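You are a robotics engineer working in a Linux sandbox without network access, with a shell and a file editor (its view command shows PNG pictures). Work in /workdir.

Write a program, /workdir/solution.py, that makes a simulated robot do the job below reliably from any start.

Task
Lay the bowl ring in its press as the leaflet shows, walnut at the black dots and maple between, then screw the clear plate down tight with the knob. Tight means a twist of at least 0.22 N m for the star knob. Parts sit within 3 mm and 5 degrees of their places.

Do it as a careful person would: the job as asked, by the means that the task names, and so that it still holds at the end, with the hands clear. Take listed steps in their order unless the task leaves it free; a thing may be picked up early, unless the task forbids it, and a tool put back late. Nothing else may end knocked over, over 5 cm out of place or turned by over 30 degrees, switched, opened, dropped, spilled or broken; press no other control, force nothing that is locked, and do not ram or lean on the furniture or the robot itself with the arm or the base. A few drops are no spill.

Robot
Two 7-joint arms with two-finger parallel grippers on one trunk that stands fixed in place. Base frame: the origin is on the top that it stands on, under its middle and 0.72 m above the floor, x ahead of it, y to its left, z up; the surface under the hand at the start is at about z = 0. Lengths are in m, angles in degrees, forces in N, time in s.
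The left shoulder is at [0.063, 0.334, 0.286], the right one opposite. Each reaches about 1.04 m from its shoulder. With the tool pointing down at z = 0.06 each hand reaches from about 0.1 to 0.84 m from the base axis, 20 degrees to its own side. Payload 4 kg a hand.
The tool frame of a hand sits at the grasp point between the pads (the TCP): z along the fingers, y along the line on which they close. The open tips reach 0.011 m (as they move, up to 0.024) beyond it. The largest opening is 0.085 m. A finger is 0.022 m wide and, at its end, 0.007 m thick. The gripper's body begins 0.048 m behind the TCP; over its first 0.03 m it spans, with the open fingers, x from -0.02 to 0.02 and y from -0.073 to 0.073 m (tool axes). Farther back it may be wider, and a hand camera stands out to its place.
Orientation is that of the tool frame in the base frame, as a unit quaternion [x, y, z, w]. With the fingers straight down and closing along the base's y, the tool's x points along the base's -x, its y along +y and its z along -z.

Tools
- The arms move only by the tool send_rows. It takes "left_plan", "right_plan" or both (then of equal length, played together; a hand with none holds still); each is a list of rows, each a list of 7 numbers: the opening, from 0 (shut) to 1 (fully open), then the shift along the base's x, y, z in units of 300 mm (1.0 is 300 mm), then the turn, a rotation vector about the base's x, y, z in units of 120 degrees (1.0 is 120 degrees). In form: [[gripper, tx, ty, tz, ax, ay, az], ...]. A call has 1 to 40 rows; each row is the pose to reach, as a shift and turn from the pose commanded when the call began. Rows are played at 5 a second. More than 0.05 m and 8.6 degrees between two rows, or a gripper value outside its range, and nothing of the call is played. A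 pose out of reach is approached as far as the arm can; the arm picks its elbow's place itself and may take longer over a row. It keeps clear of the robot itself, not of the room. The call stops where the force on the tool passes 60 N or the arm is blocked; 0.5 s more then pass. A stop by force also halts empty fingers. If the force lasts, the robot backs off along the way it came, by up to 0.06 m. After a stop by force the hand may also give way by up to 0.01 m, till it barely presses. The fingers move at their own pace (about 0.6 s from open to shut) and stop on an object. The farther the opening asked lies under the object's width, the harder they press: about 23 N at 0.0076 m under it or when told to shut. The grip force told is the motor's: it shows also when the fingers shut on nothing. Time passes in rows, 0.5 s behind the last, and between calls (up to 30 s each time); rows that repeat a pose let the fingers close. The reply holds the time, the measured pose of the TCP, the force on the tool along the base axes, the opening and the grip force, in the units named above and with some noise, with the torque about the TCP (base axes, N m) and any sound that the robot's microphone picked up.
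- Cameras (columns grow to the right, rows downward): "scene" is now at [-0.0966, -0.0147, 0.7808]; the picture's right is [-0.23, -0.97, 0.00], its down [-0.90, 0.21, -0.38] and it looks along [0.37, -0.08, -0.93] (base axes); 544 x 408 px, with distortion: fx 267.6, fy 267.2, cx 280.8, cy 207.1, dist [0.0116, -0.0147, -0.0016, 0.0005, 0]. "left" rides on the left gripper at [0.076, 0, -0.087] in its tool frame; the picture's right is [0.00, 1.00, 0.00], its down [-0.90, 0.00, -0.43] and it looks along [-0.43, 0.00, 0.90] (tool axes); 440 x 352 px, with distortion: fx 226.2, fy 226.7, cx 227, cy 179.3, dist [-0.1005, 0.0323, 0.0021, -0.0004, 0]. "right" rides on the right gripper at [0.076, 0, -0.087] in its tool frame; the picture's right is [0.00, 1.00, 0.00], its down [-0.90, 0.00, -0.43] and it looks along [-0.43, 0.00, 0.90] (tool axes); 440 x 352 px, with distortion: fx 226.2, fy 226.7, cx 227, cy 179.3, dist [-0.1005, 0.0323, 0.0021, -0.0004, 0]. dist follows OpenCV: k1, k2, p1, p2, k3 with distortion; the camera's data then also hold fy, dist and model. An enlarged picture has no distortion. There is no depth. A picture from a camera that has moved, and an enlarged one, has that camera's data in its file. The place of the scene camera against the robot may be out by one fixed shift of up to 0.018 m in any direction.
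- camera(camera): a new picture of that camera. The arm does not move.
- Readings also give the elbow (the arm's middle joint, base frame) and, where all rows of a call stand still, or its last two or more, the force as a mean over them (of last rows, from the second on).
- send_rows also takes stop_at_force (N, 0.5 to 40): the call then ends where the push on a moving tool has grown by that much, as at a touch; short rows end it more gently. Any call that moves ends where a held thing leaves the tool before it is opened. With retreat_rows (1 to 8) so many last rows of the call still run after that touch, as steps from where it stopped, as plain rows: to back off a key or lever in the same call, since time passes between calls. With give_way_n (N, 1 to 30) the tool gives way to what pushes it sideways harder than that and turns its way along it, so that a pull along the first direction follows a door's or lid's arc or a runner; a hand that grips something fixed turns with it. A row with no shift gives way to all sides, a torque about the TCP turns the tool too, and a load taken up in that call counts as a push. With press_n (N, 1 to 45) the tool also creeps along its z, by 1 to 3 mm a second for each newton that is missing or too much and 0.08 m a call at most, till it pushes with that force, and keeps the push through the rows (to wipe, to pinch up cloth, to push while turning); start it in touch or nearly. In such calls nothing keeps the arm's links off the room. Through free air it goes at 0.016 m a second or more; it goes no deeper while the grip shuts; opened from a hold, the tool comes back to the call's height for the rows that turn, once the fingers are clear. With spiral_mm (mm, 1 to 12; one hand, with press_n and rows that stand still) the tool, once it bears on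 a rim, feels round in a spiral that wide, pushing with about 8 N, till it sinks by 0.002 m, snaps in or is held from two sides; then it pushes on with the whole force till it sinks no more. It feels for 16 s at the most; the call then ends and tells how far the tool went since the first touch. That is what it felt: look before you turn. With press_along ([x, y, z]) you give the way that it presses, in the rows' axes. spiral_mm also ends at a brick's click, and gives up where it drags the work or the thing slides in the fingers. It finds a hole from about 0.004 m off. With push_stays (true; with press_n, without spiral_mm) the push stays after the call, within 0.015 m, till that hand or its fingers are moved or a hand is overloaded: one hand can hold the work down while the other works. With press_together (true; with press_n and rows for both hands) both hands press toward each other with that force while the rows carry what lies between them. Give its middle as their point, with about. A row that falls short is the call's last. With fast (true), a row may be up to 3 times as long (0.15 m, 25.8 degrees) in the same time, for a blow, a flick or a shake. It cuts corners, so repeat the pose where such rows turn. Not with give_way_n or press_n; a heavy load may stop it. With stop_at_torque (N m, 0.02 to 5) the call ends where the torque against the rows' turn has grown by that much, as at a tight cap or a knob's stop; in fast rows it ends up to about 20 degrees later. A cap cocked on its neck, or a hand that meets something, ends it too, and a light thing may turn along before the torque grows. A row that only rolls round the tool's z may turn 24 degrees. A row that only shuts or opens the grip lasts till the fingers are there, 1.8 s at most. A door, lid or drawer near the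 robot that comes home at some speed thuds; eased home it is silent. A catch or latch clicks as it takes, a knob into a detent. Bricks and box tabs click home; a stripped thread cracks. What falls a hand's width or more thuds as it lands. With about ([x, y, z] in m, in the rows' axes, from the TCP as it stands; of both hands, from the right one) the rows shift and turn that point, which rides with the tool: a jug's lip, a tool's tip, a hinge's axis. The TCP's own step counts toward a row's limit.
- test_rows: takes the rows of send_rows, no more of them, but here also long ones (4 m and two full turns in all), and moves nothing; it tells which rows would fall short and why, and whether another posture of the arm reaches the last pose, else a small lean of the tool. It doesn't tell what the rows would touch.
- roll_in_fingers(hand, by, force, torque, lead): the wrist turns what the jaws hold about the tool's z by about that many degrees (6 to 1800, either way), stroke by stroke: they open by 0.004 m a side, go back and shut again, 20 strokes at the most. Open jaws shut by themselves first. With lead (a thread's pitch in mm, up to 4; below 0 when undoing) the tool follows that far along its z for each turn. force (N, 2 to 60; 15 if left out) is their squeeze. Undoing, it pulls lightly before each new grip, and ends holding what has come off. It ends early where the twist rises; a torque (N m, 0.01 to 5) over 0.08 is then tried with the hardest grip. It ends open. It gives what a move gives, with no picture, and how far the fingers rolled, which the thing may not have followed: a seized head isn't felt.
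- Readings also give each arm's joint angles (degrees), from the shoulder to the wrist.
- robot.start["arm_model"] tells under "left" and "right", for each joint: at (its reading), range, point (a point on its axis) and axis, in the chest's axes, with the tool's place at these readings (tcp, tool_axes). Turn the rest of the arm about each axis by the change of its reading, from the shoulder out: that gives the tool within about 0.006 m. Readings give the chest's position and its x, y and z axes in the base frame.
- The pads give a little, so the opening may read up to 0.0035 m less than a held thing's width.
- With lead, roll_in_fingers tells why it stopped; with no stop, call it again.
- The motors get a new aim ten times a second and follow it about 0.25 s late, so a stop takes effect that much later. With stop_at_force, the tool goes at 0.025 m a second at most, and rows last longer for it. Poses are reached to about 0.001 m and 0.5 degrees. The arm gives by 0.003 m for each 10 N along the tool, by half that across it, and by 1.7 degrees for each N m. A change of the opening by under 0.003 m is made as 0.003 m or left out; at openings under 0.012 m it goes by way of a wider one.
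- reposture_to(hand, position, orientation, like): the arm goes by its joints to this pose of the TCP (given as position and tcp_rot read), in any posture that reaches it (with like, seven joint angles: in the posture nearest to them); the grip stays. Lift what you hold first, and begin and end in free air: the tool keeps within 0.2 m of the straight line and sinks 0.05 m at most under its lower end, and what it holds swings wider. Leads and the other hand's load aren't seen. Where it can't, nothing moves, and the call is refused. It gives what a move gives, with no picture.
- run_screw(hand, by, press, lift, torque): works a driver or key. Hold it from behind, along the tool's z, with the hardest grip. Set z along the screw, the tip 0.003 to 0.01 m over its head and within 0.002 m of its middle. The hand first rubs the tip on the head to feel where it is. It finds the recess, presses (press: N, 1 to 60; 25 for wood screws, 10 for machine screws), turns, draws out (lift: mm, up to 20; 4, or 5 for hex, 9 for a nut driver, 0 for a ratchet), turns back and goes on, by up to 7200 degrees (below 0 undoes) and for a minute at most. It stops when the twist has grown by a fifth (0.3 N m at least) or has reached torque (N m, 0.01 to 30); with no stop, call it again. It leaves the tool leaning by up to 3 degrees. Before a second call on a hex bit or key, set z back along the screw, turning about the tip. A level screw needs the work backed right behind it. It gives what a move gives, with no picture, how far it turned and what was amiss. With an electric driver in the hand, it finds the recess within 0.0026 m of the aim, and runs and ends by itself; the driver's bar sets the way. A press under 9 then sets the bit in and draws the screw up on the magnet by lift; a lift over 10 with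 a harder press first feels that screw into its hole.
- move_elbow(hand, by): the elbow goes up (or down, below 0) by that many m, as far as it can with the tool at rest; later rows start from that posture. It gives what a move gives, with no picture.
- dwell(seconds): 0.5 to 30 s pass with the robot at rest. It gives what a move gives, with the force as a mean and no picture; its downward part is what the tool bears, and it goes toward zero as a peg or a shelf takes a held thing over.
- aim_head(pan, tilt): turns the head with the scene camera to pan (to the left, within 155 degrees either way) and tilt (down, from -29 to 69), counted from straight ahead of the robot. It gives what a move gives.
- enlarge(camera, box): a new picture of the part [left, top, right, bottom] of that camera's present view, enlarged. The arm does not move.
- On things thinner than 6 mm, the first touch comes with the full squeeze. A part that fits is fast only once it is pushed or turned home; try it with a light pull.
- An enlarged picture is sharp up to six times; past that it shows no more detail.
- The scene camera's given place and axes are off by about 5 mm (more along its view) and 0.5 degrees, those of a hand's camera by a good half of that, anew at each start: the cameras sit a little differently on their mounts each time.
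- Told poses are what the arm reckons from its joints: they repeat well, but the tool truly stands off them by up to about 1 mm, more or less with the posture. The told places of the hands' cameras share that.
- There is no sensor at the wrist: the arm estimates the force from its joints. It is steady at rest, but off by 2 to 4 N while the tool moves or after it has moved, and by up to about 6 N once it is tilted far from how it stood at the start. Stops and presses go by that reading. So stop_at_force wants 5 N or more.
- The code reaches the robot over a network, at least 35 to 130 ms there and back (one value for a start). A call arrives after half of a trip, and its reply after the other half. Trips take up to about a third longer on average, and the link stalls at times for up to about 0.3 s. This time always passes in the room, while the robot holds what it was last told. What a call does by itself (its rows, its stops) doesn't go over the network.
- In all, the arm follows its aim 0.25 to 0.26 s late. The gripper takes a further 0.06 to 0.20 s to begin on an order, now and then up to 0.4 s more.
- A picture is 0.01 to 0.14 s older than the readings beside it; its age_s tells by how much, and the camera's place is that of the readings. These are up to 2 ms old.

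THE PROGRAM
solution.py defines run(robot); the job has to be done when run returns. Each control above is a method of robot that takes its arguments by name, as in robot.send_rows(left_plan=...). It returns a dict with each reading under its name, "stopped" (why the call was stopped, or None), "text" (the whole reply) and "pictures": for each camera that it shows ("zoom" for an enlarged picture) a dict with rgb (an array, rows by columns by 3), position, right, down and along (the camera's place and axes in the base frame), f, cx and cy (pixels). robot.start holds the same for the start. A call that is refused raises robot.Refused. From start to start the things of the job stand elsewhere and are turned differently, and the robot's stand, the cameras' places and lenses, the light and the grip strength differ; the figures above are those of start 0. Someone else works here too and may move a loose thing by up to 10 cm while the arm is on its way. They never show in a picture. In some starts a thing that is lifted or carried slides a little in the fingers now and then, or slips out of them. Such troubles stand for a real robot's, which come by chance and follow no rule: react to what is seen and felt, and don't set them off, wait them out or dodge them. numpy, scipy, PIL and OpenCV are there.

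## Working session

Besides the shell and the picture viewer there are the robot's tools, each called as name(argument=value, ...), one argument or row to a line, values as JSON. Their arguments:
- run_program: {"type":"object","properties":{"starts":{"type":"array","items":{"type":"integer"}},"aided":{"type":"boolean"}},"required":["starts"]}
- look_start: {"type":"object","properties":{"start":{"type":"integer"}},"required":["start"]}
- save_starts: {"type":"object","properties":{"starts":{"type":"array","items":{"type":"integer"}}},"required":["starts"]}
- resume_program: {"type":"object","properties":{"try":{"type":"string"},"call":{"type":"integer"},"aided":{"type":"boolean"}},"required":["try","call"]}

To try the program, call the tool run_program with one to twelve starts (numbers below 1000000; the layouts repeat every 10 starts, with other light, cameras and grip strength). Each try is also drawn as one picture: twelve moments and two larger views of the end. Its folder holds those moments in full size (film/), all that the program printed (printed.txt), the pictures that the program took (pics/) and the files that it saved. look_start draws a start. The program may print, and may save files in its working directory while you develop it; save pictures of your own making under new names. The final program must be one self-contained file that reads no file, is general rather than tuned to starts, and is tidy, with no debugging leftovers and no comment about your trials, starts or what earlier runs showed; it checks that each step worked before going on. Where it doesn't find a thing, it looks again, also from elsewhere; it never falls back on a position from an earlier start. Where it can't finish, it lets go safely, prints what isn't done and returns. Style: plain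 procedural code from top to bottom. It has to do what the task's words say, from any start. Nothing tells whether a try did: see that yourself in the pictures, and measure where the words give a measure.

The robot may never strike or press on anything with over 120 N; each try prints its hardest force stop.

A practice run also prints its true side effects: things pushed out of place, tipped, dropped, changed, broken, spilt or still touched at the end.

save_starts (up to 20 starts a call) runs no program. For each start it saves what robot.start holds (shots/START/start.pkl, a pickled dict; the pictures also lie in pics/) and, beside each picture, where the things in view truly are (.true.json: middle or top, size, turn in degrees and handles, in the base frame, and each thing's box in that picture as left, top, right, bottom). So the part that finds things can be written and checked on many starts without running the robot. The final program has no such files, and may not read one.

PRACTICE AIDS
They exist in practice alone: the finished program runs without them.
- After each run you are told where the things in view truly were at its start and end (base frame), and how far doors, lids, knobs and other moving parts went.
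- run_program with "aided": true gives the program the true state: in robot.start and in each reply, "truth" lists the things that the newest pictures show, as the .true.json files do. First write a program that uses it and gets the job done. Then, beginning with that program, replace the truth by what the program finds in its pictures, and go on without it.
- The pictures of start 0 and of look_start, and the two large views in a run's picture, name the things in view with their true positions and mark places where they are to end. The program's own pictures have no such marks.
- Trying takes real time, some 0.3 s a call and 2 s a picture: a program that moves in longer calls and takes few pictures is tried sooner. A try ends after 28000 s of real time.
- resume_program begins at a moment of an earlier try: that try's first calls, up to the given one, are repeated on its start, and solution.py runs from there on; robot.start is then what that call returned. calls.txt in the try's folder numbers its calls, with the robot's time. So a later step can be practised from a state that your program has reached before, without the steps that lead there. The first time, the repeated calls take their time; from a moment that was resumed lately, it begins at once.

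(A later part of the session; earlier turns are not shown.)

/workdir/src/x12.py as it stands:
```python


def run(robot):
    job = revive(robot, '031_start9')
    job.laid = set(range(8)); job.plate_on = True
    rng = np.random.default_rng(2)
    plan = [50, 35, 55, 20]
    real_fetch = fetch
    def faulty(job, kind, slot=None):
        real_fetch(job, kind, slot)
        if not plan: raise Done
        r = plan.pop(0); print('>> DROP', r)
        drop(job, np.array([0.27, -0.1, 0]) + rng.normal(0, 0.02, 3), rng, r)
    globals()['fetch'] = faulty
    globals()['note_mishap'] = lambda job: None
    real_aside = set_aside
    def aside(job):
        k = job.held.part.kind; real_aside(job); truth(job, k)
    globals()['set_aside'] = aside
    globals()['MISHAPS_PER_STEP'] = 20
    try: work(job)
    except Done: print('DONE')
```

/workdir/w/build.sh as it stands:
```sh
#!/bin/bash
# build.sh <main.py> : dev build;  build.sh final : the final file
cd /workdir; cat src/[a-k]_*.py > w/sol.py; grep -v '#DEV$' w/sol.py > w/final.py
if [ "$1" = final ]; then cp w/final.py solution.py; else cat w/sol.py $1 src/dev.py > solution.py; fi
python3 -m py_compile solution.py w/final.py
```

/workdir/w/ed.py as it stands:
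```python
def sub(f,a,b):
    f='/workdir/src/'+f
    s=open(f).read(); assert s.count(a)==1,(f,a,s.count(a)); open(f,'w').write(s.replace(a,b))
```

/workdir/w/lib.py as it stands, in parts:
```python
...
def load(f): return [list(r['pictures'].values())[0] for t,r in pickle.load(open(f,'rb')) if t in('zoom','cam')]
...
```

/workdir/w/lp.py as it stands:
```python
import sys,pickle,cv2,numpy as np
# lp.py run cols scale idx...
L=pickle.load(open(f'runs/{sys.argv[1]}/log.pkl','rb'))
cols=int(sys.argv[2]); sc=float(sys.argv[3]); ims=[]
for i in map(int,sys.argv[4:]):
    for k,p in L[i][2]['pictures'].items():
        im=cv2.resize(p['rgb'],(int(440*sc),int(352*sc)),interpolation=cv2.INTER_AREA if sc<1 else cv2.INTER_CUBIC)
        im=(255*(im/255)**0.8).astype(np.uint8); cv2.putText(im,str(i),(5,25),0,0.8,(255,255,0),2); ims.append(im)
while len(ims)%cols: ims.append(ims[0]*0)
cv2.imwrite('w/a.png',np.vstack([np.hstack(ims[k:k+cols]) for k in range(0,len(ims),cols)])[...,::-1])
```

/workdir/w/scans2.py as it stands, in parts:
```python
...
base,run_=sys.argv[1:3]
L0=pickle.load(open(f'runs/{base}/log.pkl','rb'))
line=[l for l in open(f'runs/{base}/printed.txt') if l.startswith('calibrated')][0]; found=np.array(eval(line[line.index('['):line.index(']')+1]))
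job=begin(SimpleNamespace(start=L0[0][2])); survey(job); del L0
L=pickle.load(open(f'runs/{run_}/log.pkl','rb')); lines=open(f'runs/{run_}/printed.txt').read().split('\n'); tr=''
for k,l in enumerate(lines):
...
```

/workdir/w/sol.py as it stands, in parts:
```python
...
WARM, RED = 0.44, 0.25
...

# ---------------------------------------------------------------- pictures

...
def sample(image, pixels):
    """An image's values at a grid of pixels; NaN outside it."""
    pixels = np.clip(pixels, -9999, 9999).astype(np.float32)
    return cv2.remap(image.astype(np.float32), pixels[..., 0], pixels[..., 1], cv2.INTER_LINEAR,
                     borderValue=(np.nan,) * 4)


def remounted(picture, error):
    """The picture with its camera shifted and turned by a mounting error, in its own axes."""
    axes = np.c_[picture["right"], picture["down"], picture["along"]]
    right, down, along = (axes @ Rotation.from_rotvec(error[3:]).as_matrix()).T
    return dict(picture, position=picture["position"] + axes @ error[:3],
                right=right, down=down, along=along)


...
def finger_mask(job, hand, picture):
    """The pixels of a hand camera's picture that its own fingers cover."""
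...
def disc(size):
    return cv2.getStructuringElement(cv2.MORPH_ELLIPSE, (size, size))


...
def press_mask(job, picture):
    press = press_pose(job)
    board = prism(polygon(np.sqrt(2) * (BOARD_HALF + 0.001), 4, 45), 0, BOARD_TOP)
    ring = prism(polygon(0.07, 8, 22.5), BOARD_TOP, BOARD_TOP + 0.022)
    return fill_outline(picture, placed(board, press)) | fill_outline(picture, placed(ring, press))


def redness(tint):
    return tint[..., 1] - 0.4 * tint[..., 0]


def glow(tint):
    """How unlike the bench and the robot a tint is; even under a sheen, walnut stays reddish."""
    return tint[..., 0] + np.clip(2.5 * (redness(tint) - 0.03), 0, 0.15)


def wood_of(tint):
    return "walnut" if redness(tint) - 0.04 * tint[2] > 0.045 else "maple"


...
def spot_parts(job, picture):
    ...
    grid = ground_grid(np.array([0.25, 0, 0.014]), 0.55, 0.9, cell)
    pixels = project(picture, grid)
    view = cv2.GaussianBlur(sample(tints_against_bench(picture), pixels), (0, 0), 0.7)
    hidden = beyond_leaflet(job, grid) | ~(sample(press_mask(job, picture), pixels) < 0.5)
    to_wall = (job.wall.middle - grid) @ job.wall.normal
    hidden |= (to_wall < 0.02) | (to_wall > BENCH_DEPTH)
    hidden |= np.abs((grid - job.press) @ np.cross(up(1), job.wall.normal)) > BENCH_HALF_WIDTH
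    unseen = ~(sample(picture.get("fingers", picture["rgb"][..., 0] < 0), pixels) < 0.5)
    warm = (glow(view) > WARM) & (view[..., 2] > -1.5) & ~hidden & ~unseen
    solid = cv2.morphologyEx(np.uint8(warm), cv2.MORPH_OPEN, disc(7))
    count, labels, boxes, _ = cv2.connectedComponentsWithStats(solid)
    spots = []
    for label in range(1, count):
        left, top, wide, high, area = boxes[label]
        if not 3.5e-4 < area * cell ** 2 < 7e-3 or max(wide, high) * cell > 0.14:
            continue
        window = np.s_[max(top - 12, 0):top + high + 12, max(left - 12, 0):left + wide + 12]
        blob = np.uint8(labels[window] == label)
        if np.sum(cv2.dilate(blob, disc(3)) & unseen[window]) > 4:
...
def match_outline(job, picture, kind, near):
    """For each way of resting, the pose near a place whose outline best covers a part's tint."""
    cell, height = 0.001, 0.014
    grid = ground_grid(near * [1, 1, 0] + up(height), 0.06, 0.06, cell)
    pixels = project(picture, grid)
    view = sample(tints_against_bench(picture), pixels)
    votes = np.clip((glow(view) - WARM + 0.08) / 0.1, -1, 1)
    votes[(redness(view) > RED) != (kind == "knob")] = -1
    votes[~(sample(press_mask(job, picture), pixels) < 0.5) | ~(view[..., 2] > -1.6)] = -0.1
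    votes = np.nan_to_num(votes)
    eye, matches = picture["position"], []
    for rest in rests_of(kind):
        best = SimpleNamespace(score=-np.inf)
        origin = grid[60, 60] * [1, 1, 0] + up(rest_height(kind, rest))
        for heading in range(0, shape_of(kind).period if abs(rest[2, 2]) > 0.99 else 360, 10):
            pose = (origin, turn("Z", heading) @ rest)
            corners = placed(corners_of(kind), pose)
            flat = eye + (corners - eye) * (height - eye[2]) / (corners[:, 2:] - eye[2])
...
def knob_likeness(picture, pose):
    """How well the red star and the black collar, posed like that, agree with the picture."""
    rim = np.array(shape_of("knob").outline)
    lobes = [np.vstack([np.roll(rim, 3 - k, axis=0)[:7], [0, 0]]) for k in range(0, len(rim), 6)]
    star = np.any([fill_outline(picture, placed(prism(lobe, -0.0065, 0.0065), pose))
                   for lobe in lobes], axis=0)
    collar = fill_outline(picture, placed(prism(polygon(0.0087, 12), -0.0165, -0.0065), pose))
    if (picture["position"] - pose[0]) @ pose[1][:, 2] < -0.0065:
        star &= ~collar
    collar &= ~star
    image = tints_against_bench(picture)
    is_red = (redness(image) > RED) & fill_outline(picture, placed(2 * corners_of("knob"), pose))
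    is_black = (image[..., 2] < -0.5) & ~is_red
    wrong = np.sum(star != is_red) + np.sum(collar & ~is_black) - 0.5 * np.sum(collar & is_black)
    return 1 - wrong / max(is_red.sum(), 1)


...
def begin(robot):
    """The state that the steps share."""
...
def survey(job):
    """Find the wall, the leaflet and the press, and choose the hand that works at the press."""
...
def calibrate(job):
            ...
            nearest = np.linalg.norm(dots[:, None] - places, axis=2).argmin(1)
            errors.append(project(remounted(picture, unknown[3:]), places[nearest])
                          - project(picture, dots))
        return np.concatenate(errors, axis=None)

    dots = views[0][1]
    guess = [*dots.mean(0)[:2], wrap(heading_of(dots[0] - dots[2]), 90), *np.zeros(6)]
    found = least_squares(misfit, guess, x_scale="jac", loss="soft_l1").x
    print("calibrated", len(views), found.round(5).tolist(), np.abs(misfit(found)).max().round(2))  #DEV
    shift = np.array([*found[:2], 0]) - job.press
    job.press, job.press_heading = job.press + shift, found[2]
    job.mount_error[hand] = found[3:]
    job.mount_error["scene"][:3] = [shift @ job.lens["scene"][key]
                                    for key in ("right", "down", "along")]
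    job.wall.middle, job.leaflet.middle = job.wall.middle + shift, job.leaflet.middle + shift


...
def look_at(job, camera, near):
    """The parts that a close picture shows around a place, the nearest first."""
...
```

View /workdir/w/a.png

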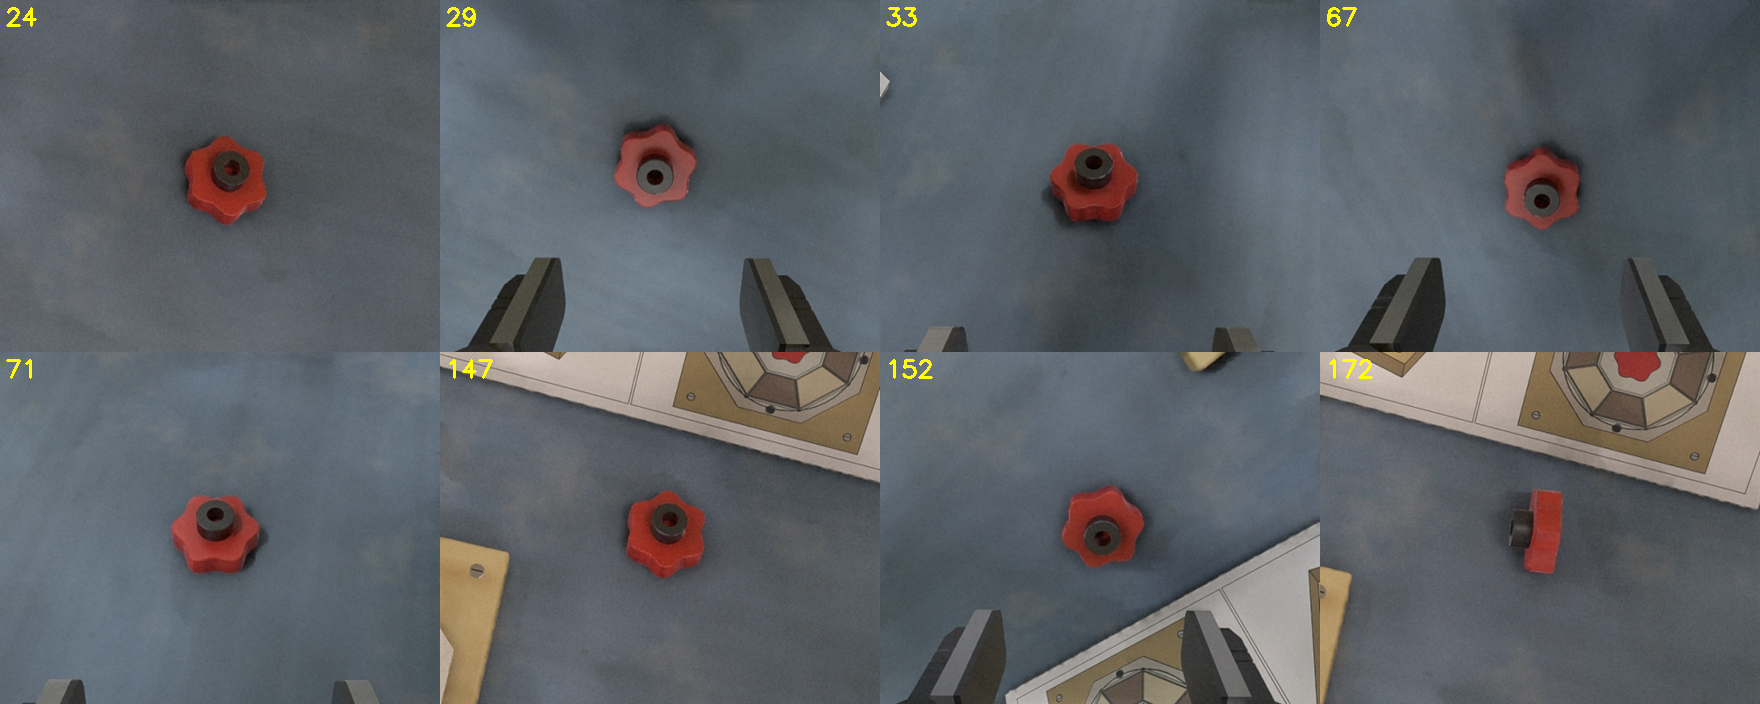

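```bash
cd /workdir; cat > /tmp/e7.py <<'E'
import sys,re; sys.path.insert(0,'w')
from ed import sub
sub('e_parts.py','''def wood_of(tint):
''','''def red_patches(view, cell):
    """Where a view from above is red, or is the collar amid the red."""
    size = 2 * round(0.011 / cell) + 1
    return cv2.morphologyEx(np.uint8(redness(view) > RED), cv2.MORPH_CLOSE, disc(size)) > 0


def wood_of(tint):
''')
sub('e_parts.py','''    warm = (glow(view) > WARM) & (view[..., 2] > -1.5) & ~hidden & ~unseen
    solid = cv2.morphologyEx(np.uint8(warm), cv2.MORPH_OPEN, disc(7))
''','''    warm = (glow(view) > WARM) & (view[..., 2] > -1.5) | red_patches(view, cell)
    solid = cv2.morphologyEx(np.uint8(warm & ~hidden & ~unseen), cv2.MORPH_OPEN, disc(7))
''')
sub('e_parts.py','''    votes[(redness(view) > RED) != (kind == "knob")] = -1
    votes[~(sample(press_mask(job, picture), pixels) < 0.5) | ~(view[..., 2] > -1.6)] = -0.1
''','''    votes[redness(view) > RED] = -1
    votes[~(view[..., 2] > -1.6)] = -0.1
    if kind == "knob":
        votes = 2 * np.float32(red_patches(view, cell)) - 1
    votes[~(sample(press_mask(job, picture), pixels) < 0.5)] = -0.1
''')
sub('e_parts.py','''    is_black = (image[..., 2] < -0.5) & ~is_red
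    wrong = np.sum(star != is_red) + np.sum(collar & ~is_black) - 0.5 * np.sum(collar & is_black)
''','''    is_grey = ((image[..., 0] > 0.15) | (image[..., 2] < -0.5)) & ~is_red
    wrong = np.sum(star != is_red) + 0.5 * (np.sum(collar & ~is_grey) - np.sum(collar & is_grey))
''')
sub('e_parts.py','the red star and the black collar','the red star and the dark collar')
E
python3 /tmp/e7.py; w/build.sh src/x12.py; cat > w/t31.py <<'E'
# t31.py base run [pattern]: redo the looks of a run with the present code
import sys,pickle,re,io,contextlib; sys.path.insert(0,'w')
import sol
from sol import *
base,run_=sys.argv[1:3]; pat=sys.argv[3] if len(sys.argv)>3 else 'knob'
L0=pickle.load(open(f'runs/{base}/log.pkl','rb'))
line=[l for l in open(f'runs/{base}/printed.txt') if l.startswith('calibrated')][0]; found=np.array(eval(line[line.index('['):line.index(']')+1]))
job=begin(SimpleNamespace(start=L0[0][2])); survey(job); del L0
shift=np.array([*found[:2],0])-job.press; job.press,job.press_heading=job.press+shift,found[2]
job.mount_error[job.main]=found[3:]; job.mount_error["scene"][:3]=[shift@job.lens["scene"][k] for k in ("right","down","along")]
job.wall.middle,job.leaflet.middle=job.wall.middle+shift,job.leaflet.middle+shift
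L=pickle.load(open(f'runs/{run_}/log.pkl','rb')); lines=open(f'runs/{run_}/printed.txt').read().split('\n')
for k,l in enumerate(lines):
    m=re.match(r'\s+look (\w+) (\w+) \[(.*?)\]',l)
    if m and re.search(pat,m[2]):
        j=k
        while 'enlarge' not in lines[j]: j-=1
        i=int(lines[j].split()[0][1:]); cam=m[1]; near=np.array([*map(float,m[3].split()),0.014])
        for e in L[:i+1]: job.reading.update({a:b for a,b in e[2].items() if a!='pictures'})
        pic=remounted(L[i][2]['pictures']['zoom'],job.mount_error[cam])
        if cam!='scene': pic['fingers']=finger_mask(job,cam,pic)
        sol.take_picture=lambda *a: pic
        o=io.StringIO()
        with contextlib.redirect_stdout(o): look_at(job,cam,near)
        f=lambda s: re.sub(r"np.float64|array|'knob', |[()\[\]]",'',s.split(']',1)[1])[:130]
        new=[x for x in o.getvalue().split('\n') if x and 'None' not in x]
        print(i,cam,'old',f(l)); print('          new',*[f(x) for x in new])
E
python3 w/t31.py 031_start9 035_start9
```

```text
5 scene old   0.2454, -0.0259,  0.0165, -48.1, 0., 0., 1., 0.71, 0.36, 0.6, 0.57, 0.59
          new   0.2454, -0.0259,  0.0165, -48.1, 0., 0., 1., 0.71, 0.43, 0.6, 0.57, 0.59
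9 right old   0.2453, -0.0242,  0.0165, -48.2, 0., 0., 1., 0.79, 0.31, 0.69, 0.67, 0.67
          new   0.2453, -0.0242,  0.0165, -48.2, 0., 0., 1., 0.79, 0.37, 0.69, 0.67, 0.67
24 scene old   0.2643, -0.1069,  0.0165, -77.2, 0., 0., 1., 0.63, 0.61, 0.55, 0.53, 0.51
          new   0.2689, -0.1086,  0.0065, -258.3, -0.,  0., -1., 0.65, 0.63, 0.55, 0.53, 0.51
29 right old   0.2677, -0.1058,  0.0065, -258.3, -0.,  0., -1., 0.51, 
          new   0.2677, -0.1058,  0.0065, -258.4, -0.,  0., -1., 0.72, 0.54, 0.42, 0.43, 0.43
33 right old  None
          new   0.2671, -0.1046,  0.0065, -257.1, -0.,  0., -1., 0.68, 0.57, 0.41, 0.53, 0.54, 0.39, 0.18, 0.39
58 left old   0.2673, -0.0946,  0.0165, -77.4, 0., 0., 1., 0.64, 0.64, 0.6, 0.62, 0.37
          new   0.267 , -0.1006,  0.0065, -257.8, -0.,  0., -1., 0.67, 0.64, 0.6, 0.49, 0.62, 0.37, 0.18, 0.36
67 right old   0.2675, -0.1053,  0.0065, -257.5, -0.,  0., -1., 0.56, 
          new   0.2676, -0.1053,  0.0065, -257.6, -0.,  0., -1., 0.71, 0.54, 0.44, 0.45, 0.46
71 right old   0.2685, -0.1069,  0.0065, -258.1, -0.,  0., -1., 0.62, 0.11, 0.11, 0.39
          new   0.2686, -0.107 ,  0.0065, -258.3, -0.,  0., -1., 0.67, 0.56, 0.43, 0.52, 0.51, 0.18, 0.19, 0.39
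88 scene old   0.226 , -0.0805,  0.0212, -238.0, -0.93,  0.38,  0.  , 0.69, 0.26, 0.66, 0.47
          new   0.226 , -0.0805,  0.0212, -238.0, -0.93,  0.38,  0.  , 0.71, 0.27, 0.68, 0.54
93 right old   0.2253, -0.0783,  0.0212, -238.2, -0.93,  0.38,  0.  , 0.7, 0.45, 0.42, 0.47, 0.54, 0.47
          new   0.2253, -0.0783,  0.0212, -238.2, -0.93,  0.38,  0.  , 0.7, 0.45, 0.42, 0.47, 0.54, 0.54
111 scene old   0.251 , -0.0659,  0.0183, -93.5, -0.48,  0.39,  0.79, 0.69, 0.61, 0.59, 0.42, 0.41, 0.27
          new   0.251 , -0.0659,  0.0183, -93.5, -0.48,  0.39,  0.79, 0.69, 0.61, 0.59, 0.43, 0.44, 0.32
115 right old   0.2501, -0.0638,  0.0183, -94.4, -0.47,  0.4 ,  0.79, 0.77, 0.68, 0.28, 0.72, 0.73
          new   0.2501, -0.0638,  0.0183, -94.4, -0.47,  0.4 ,  0.79, 0.77, 0.68, 0.34, 0.72, 0.73
132 right old   0.2293, -0.0614,  0.0165, -43.5, 0., 0., 1., 0.78, 0.3, 0.68, 0.63, 0.62
          new   0.2293, -0.0614,  0.0165, -43.5, 0., 0., 1., 0.78, 0.36, 0.68, 0.63, 0.62
147 scene old   0.3371, -0.0262,  0.0165, -81.6, 0., 0., 1., 0.62, 0.62, 0.56, 0.56, 0.55
          new   0.3424, -0.0267,  0.0065, -261.8, -0.,  0., -1., 0.66, 0.63, 0.55, 0.56, 0.54
152 right old   0.34  , -0.0248,  0.0065, -262.4, -0.,  0., -1., 0.68, 0.57, 0.44, 0.47, 0.48
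          new   0.34  , -0.0248,  0.0065, -262.3, -0.,  0., -1., 0.72, 0.57, 0.44, 0.47, 0.48
156 right old   0.3394, -0.0247,  0.0065, -262.8, -0.,  0., -1., 0.67, 0.59, 0.42, 0.48, 0.48
          new   0.3394, -0.0247,  0.0065, -262.5, -0.,  0., -1., 0.71, 0.59, 0.42, 0.48, 0.48
172 scene old   0.3508, -0.0415,  0.0212, -87.1, -0.86,  0.51,  0.  , 0.58, 0.46, 0.41
          new   0.3508, -0.0415,  0.0212, -87.1, -0.86,  0.51,  0.  , 0.63, 0.54, 0.49
177 right old   0.3494, -0.0388,  0.0212, -82.5, -0.86,  0.51,  0.  , 0.7, 0.45, 0.49, 0.48, 0.27, 0.45
          new   0.3494, -0.0388,  0.0212, -82.5, -0.86,  0.51,  0.  , 0.71, 0.45, 0.49, 0.48, 0.33, 0.52
194 scene old   0.3504, -0.0437,  0.0183, -133.9, -0.47,  0.4 ,  0.79, 0.66, 0.51, 0.24, 0.63, 0.61
          new   0.3504, -0.0437,  0.0183, -133.9, -0.47,  0.4 ,  0.79, 0.66, 0.51, 0.3, 0.63, 0.61
198 right old   0.3478, -0.0417,  0.0183, -132.9, -0.47,  0.4 ,  0.79, 0.71, 0.16, 0.64, 0.66, 0.41, 0.46, 0.29
          new   0.3478, -0.0417,  0.0183, -132.9, -0.47,  0.4 ,  0.79, 0.71, 0.22, 0.64, 0.66, 0.42, 0.47, 0.35
215 right old   0.3297, -0.04  ,  0.0165, -40.4, 0., 0., 1., 0.78, 0.29, 0.66, 0.66, 0.62
          new   0.3297, -0.04  ,  0.0165, -40.4, 0., 0., 1., 0.78, 0.35, 0.66, 0.66, 0.62
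230 right old   0.3097, -0.0203,  0.0165, -40.0, 0., 0., 1., 0.78, 0.29, 0.65, 0.66, 0.62
          new   0.3097, -0.0203,  0.0165, -40.0, 0., 0., 1., 0.78, 0.35, 0.65, 0.66, 0.62
242 scene old   0.2269, -0.076 ,  0.0183, -182.4, -0.57,  0.23,  0.79, 0.67, 0.6, 0.31, 0.55, 0.61
          new   0.2269, -0.076 ,  0.0183, -182.4, -0.57,  0.23,  0.79, 0.67, 0.6, 0.38, 0.55, 0.61
246 right old   0.2264, -0.0733,  0.0183, -181.5, -0.58,  0.21,  0.79, 0.74, 0.46, 0.15, 0.64, 0.67, 0.41, 0.3, 0.45
          new   0.2264, -0.0733,  0.0183, -181.5, -0.58,  0.21,  0.79, 0.74, 0.46, 0.22, 0.64, 0.67, 0.43, 0.35, 0.47
262 right old   0.2096, -0.0603,  0.0165, -85.5, 0., 0., 1., 0.78, 0.29, 0.65, 0.6, 0.61
          new   0.2096, -0.0603,  0.0165, -85.5, 0., 0., 1., 0.78, 0.36, 0.65, 0.6, 0.61
```

```bash
cd /workdir; python3 - <<'E'
import re,glob,collections
import numpy as np
rows=[]
for f in sorted(glob.glob('runs/0[23]*/printed.txt')):
    if int(f[5:8])<28: continue
    L=open(f).read().split('\n')
    for k,l in enumerate(L):
        m=re.match(r"\s+look (\w+) (\w+) \[.*?\] \('(\w+)', array\(\[(.*?)\]\), np.float64\(.*?\), array\(\[(.*?)\]\), np.float64\((.*?)\)",l)
        if m: rows.append((float(m[6]),f[5:-12],m[1],m[3],m[4],m[5],L[k-1].split()[0]))
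print(len(rows))
for cam in (('scene',),('left','right')):
    r=sorted(x for x in rows if x[2] in cam)
    print(cam,np.percentile([x[0] for x in r],[5,25,50,75]))
    for x in r:
        if 0.4<=x[0]<0.62: print('  ',x)
E
```

```text
413
('scene',) [0.34 0.62 0.66 0.7 ]
   (0.44, '030_start4', 'scene', 'maple', '0.6686, 0.421 , 0.014 ', '-1.,  0.,  0.', '#117')
   (0.44, '030_start4', 'scene', 'maple', '0.6686, 0.421 , 0.014 ', '-1.,  0.,  0.', '#223')
   (0.44, '030_start4', 'scene', 'maple', '0.6686, 0.421 , 0.014 ', '-1.,  0.,  0.', '#23')
   (0.44, '030_start4', 'scene', 'maple', '0.6686, 0.421 , 0.014 ', '-1.,  0.,  0.', '#342')
   (0.45, '028_start13', 'scene', 'maple', '0.5918, 0.4341, 0.014 ', '-1.,  0.,  0.', '#187')
   (0.45, '028_start13', 'scene', 'maple', '0.5918, 0.4342, 0.014 ', '-1.,  0.,  0.', '#27')
   (0.45, '031_start25', 'scene', 'maple', '-0.1086,  0.0536,  0.014 ', ' 1., -0.,  0.', '#211')
   (0.55, '031_start25', 'scene', 'maple', ' 0.2408, -0.026 ,  0.014 ', '-1.,  0.,  0.', '#212')
   (0.57, '031_start17', 'scene', 'maple', '0.468 , 0.2845, 0.011 ', '0., 0., 1.', 'look')
   (0.58, '035_start9', 'scene', 'knob', ' 0.3508, -0.0415,  0.0212', '-0.86,  0.51,  0.  ', '#172')
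   (0.59, '031_start17', 'scene', 'maple', '0.3497, 0.2968, 0.011 ', '0., 0., 1.', 'look')
   (0.6, '031_start9', 'scene', 'maple', '0.3554, 0.2424, 0.011 ', '0., 0., 1.', '#23')
   (0.61, '030_start10', 'scene', 'walnut', '-0.0321,  0.1625,  0.014 ', '-1.,  0.,  0.', '#193')
('left', 'right') [0.5  0.68 0.73 0.75]
   (0.42, '034_start9', 'left', 'maple', ' 0.5087, -0.164 ,  0.0187', ' 0.38, -0.92,  0.  ', '#202')
   (0.42, '035_start9', 'left', 'maple', ' 0.5085, -0.1638,  0.0187', ' 0.38, -0.92,  0.  ', '#59')
   (0.43, '034_start9', 'left', 'maple', ' 0.5585, -0.314 ,  0.011 ', '0., 0., 1.', 'look')
   (0.43, '035_start9', 'left', 'maple', ' 0.5588, -0.314 ,  0.011 ', '0., 0., 1.', 'look')
   (0.48, '034_start9', 'left', 'maple', ' 0.33  , -0.3895,  0.011 ', '0., 0., 1.', 'look')
   (0.5, '033_start9', 'right', 'knob', ' 0.272 , -0.0818,  0.0065', '-0.,  0., -1.', '#123')
   (0.5, '033_start9', 'right', 'knob', ' 0.3117, -0.0909,  0.0065', '-0.,  0., -1.', '#199')
   (0.5, '033_start9', 'right', 'knob', ' 0.3524, -0.0627,  0.0065', '-0.,  0., -1.', '#270')
   (0.51, '035_start9', 'right', 'knob', ' 0.2677, -0.1058,  0.0065', '-0.,  0., -1.', '#29')
   (0.52, '033_start9', 'right', 'knob', ' 0.2715, -0.0814,  0.0065', '-0.,  0., -1.', '#120')
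   (0.52, '034_start9', 'left', 'maple', ' 0.3003, -0.399 ,  0.011 ', '0., 0., 1.', '#218')
   (0.56, '033_start9', 'right', 'knob', ' 0.2303, -0.0865,  0.0065', '-0.,  0., -1.', '#39')
   (0.56, '033_start9', 'right', 'knob', ' 0.3112, -0.0904,  0.0065', '-0.,  0., -1.', '#196')
   (0.56, '035_start9', 'right', 'knob', ' 0.2675, -0.1053,  0.0065', '-0.,  0., -1.', '#67')
   (0.58, '033_start9', 'right', 'knob', ' 0.3112, -0.0821,  0.0065', '-0.,  0., -1.', '#170')
```

```bash
cd /workdir; sed -n 255,275p runs/034_start9/printed.txt | cut -c1-120; python3 w/lp.py 034_start9 4 1.0 201 202 203 217 218 219
```

```text
   #207 camera 
   #208 send_ 1009.9s l [0.2002, -0.1004, 0.24] [1.8, 0.9, 0.9] 0.0853 0.1 [73, 22, 2, 90, 0, 66, 139]
   #209 repos 1012.2s l [-0.0004, -0.1301, 0.2396] [0.2, -0.8, -0.4] 0.0853 0.1 [94, 24, -4, 87, 2, 67, 110]
   #210 camera 
   #211 send_ 1013.6s l [0.0001, -0.1302, 0.24] [0.3, -0.9, -0.4] 0.0853 0.1 [94, 24, -4, 87, 2, 67, 110]
   #212 repos 1016.4s l [0.3694, -0.1929, 0.3601] [-2.1, -2.2, 0.4] 0.0853 0.0 [58, 34, 0, 50, 0, 84, 146]
   #213 repos 1018.7s l [0.3998, -0.2505, 0.2401] [0.7, 2.3, 1.3] 0.0853 0.1 [59, 59, -1, 22, 1, 98, 150]
   #214 camera 
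   #215 send_ 1020.1s l [0.3998, -0.2505, 0.2403] [0.6, 2.2, 1.2] 0.0853 0.1 [59, 58, -1, 22, 1, 98, 150]
   #216 repos 1025.8s l [0.2407, -0.3786, 0.2255] [0.2, -0.8, 0.3] 0.0853 0.1 [68, 55, 0, 36, -15, 76, 53]
   #217 camera 
   #218 enlarge 
   look left maple [ 0.299 -0.4  ] ('maple', array([ 0.3003, -0.399 ,  0.011 ]), np.float64(-162.9), array([0., 0., 1.])
   look left maple [ 0.343 -0.385] None
   #219 enlarge 
   look left maple [ 0.299 -0.4  ] None
   look left maple [ 0.343 -0.385] ('maple', array([ 0.33  , -0.3895,  0.011 ]), np.float64(-160.8), array([0., 0., 1.])
   #220 send_ 1028.5s l [0.2408, -0.3785, 0.2255] [0.1, -0.8, 0.3] 0.0853 0.0 [68, 55, 0, 36, -15, 76, 53]
   #221 repos 1032.0s l [0.3662, 0.0528, 0.2377] [-0.6, -0.1, -0.3] 0.0853 0.1 [22, 20, -26, 97, 9, 64, 7]
   #222 repos 1036.2s l [0.1996, 0.5203, 0.1602] [-1.4, 0.7, -0.7] 0.0853 0.0 [-47, 3, 7, 135, 0, 41, -35]
   #223 camera 
```

View /workdir/w/a.png

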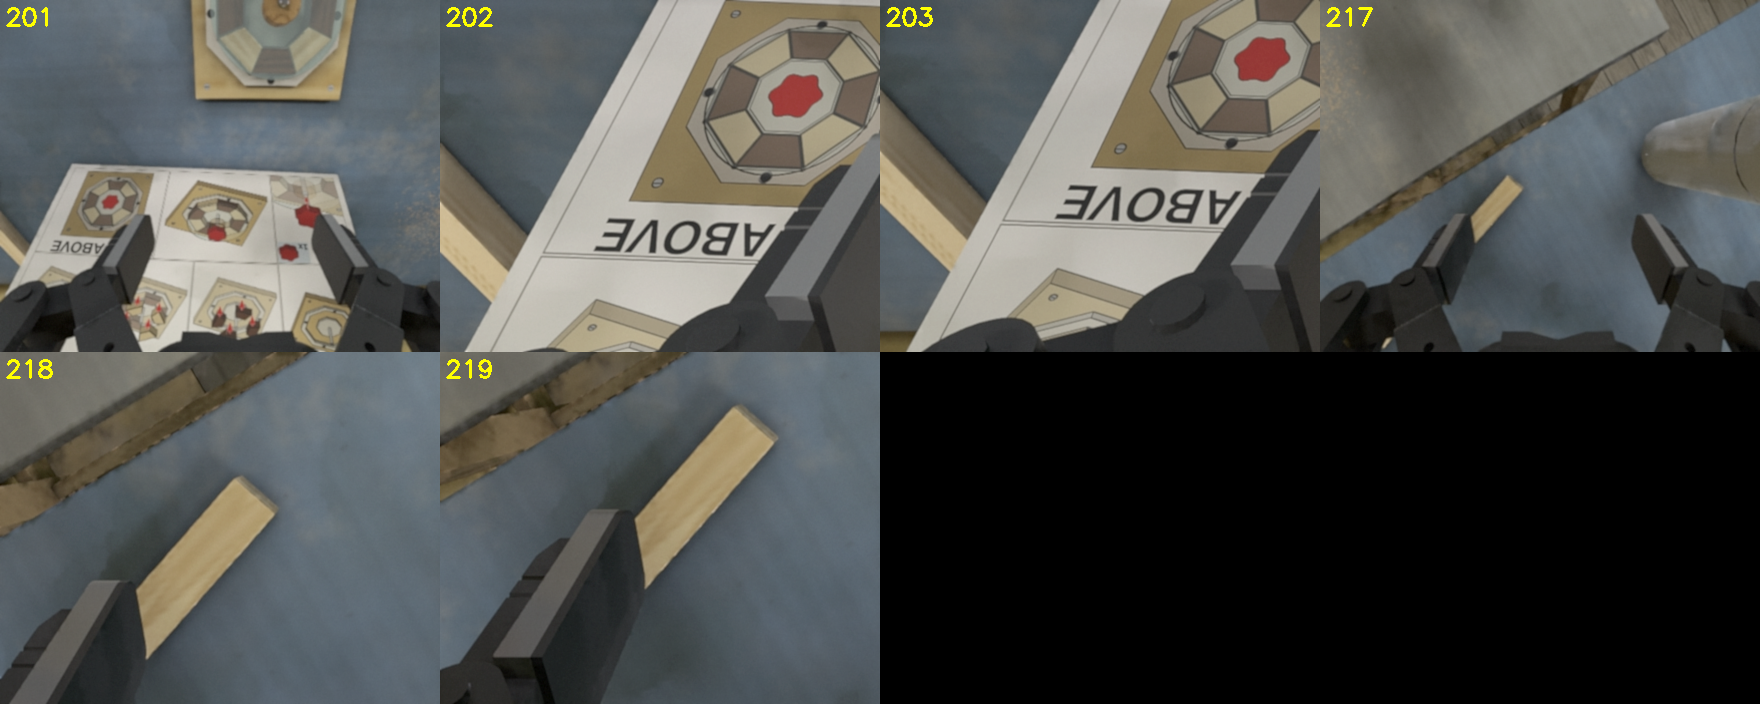

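```bash
cd /workdir && ls && ls src w && wc -l src/*.py && cat w/build.sh
```

```text
__pycache__
pics
runs
shots
solution.py
src
start0
w
src:
a_head.py
b_arm.py
c_move.py
d_see.py
dev.py
e_parts.py
f_scan.py
f_survey.py
g_fetch.py
h_lay.py
i_clamp.py
j_main.py
x0.py
x1.py
x10.py
x11.py
x12.py
x2.py
x3.py
x4.py
x5.py
x6.py
x7.py
x8.py
x9.py

w:
__pycache__
a.png
body.py
build.sh
ed.py
final.py
geo.pkl
geo.py
geo2.py
geo3.py
ih.py
kin.py
lib.py
lp.py
m0.png
m1.png
m2.png
mont.py
mvs.py
pr.sh
scans
scans.py
scans2
scans2.py
sol.py
sol_old.py
src_030
t1.py
t10.py
t11.py
t12.pkl
t12.py
t13.py
t14.py
t15.py
t16.py
t17.py
t18.py
t19.py
t2.py
t20.py
t21.py
t22.py
t23.pkl
t23.py
t24.py
t25.py
t26.py
t27.py
t28.py
t29.py
t3.py
t30.py
t31.py
t4.py
t5.py
t6.py
t7.py
t8.py
t9.py
  108 src/a_head.py
  178 src/b_arm.py
   89 src/c_move.py
  194 src/d_see.py
   68 src/dev.py
  276 src/e_parts.py
  168 src/f_scan.py
  151 src/f_survey.py
  290 src/g_fetch.py
   69 src/h_lay.py
  120 src/i_clamp.py
   86 src/j_main.py
    0 src/x0.py
   28 src/x1.py
   13 src/x10.py
   20 src/x11.py
   22 src/x12.py
   36 src/x2.py
   26 src/x3.py
   14 src/x4.py
   26 src/x5.py
   22 src/x6.py
   15 src/x7.py
   16 src/x8.py
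   24 src/x9.py
 2059 total
#!/bin/bash
# build.sh <main.py> : dev build;  build.sh final : the final file
cd /workdir; cat src/[a-k]_*.py > w/sol.py; grep -v '#DEV$' w/sol.py > w/final.py
if [ "$1" = final ]; then cp w/final.py solution.py; else cat w/sol.py $1 src/dev.py > solution.py; fi
python3 -m py_compile solution.py w/final.py
```

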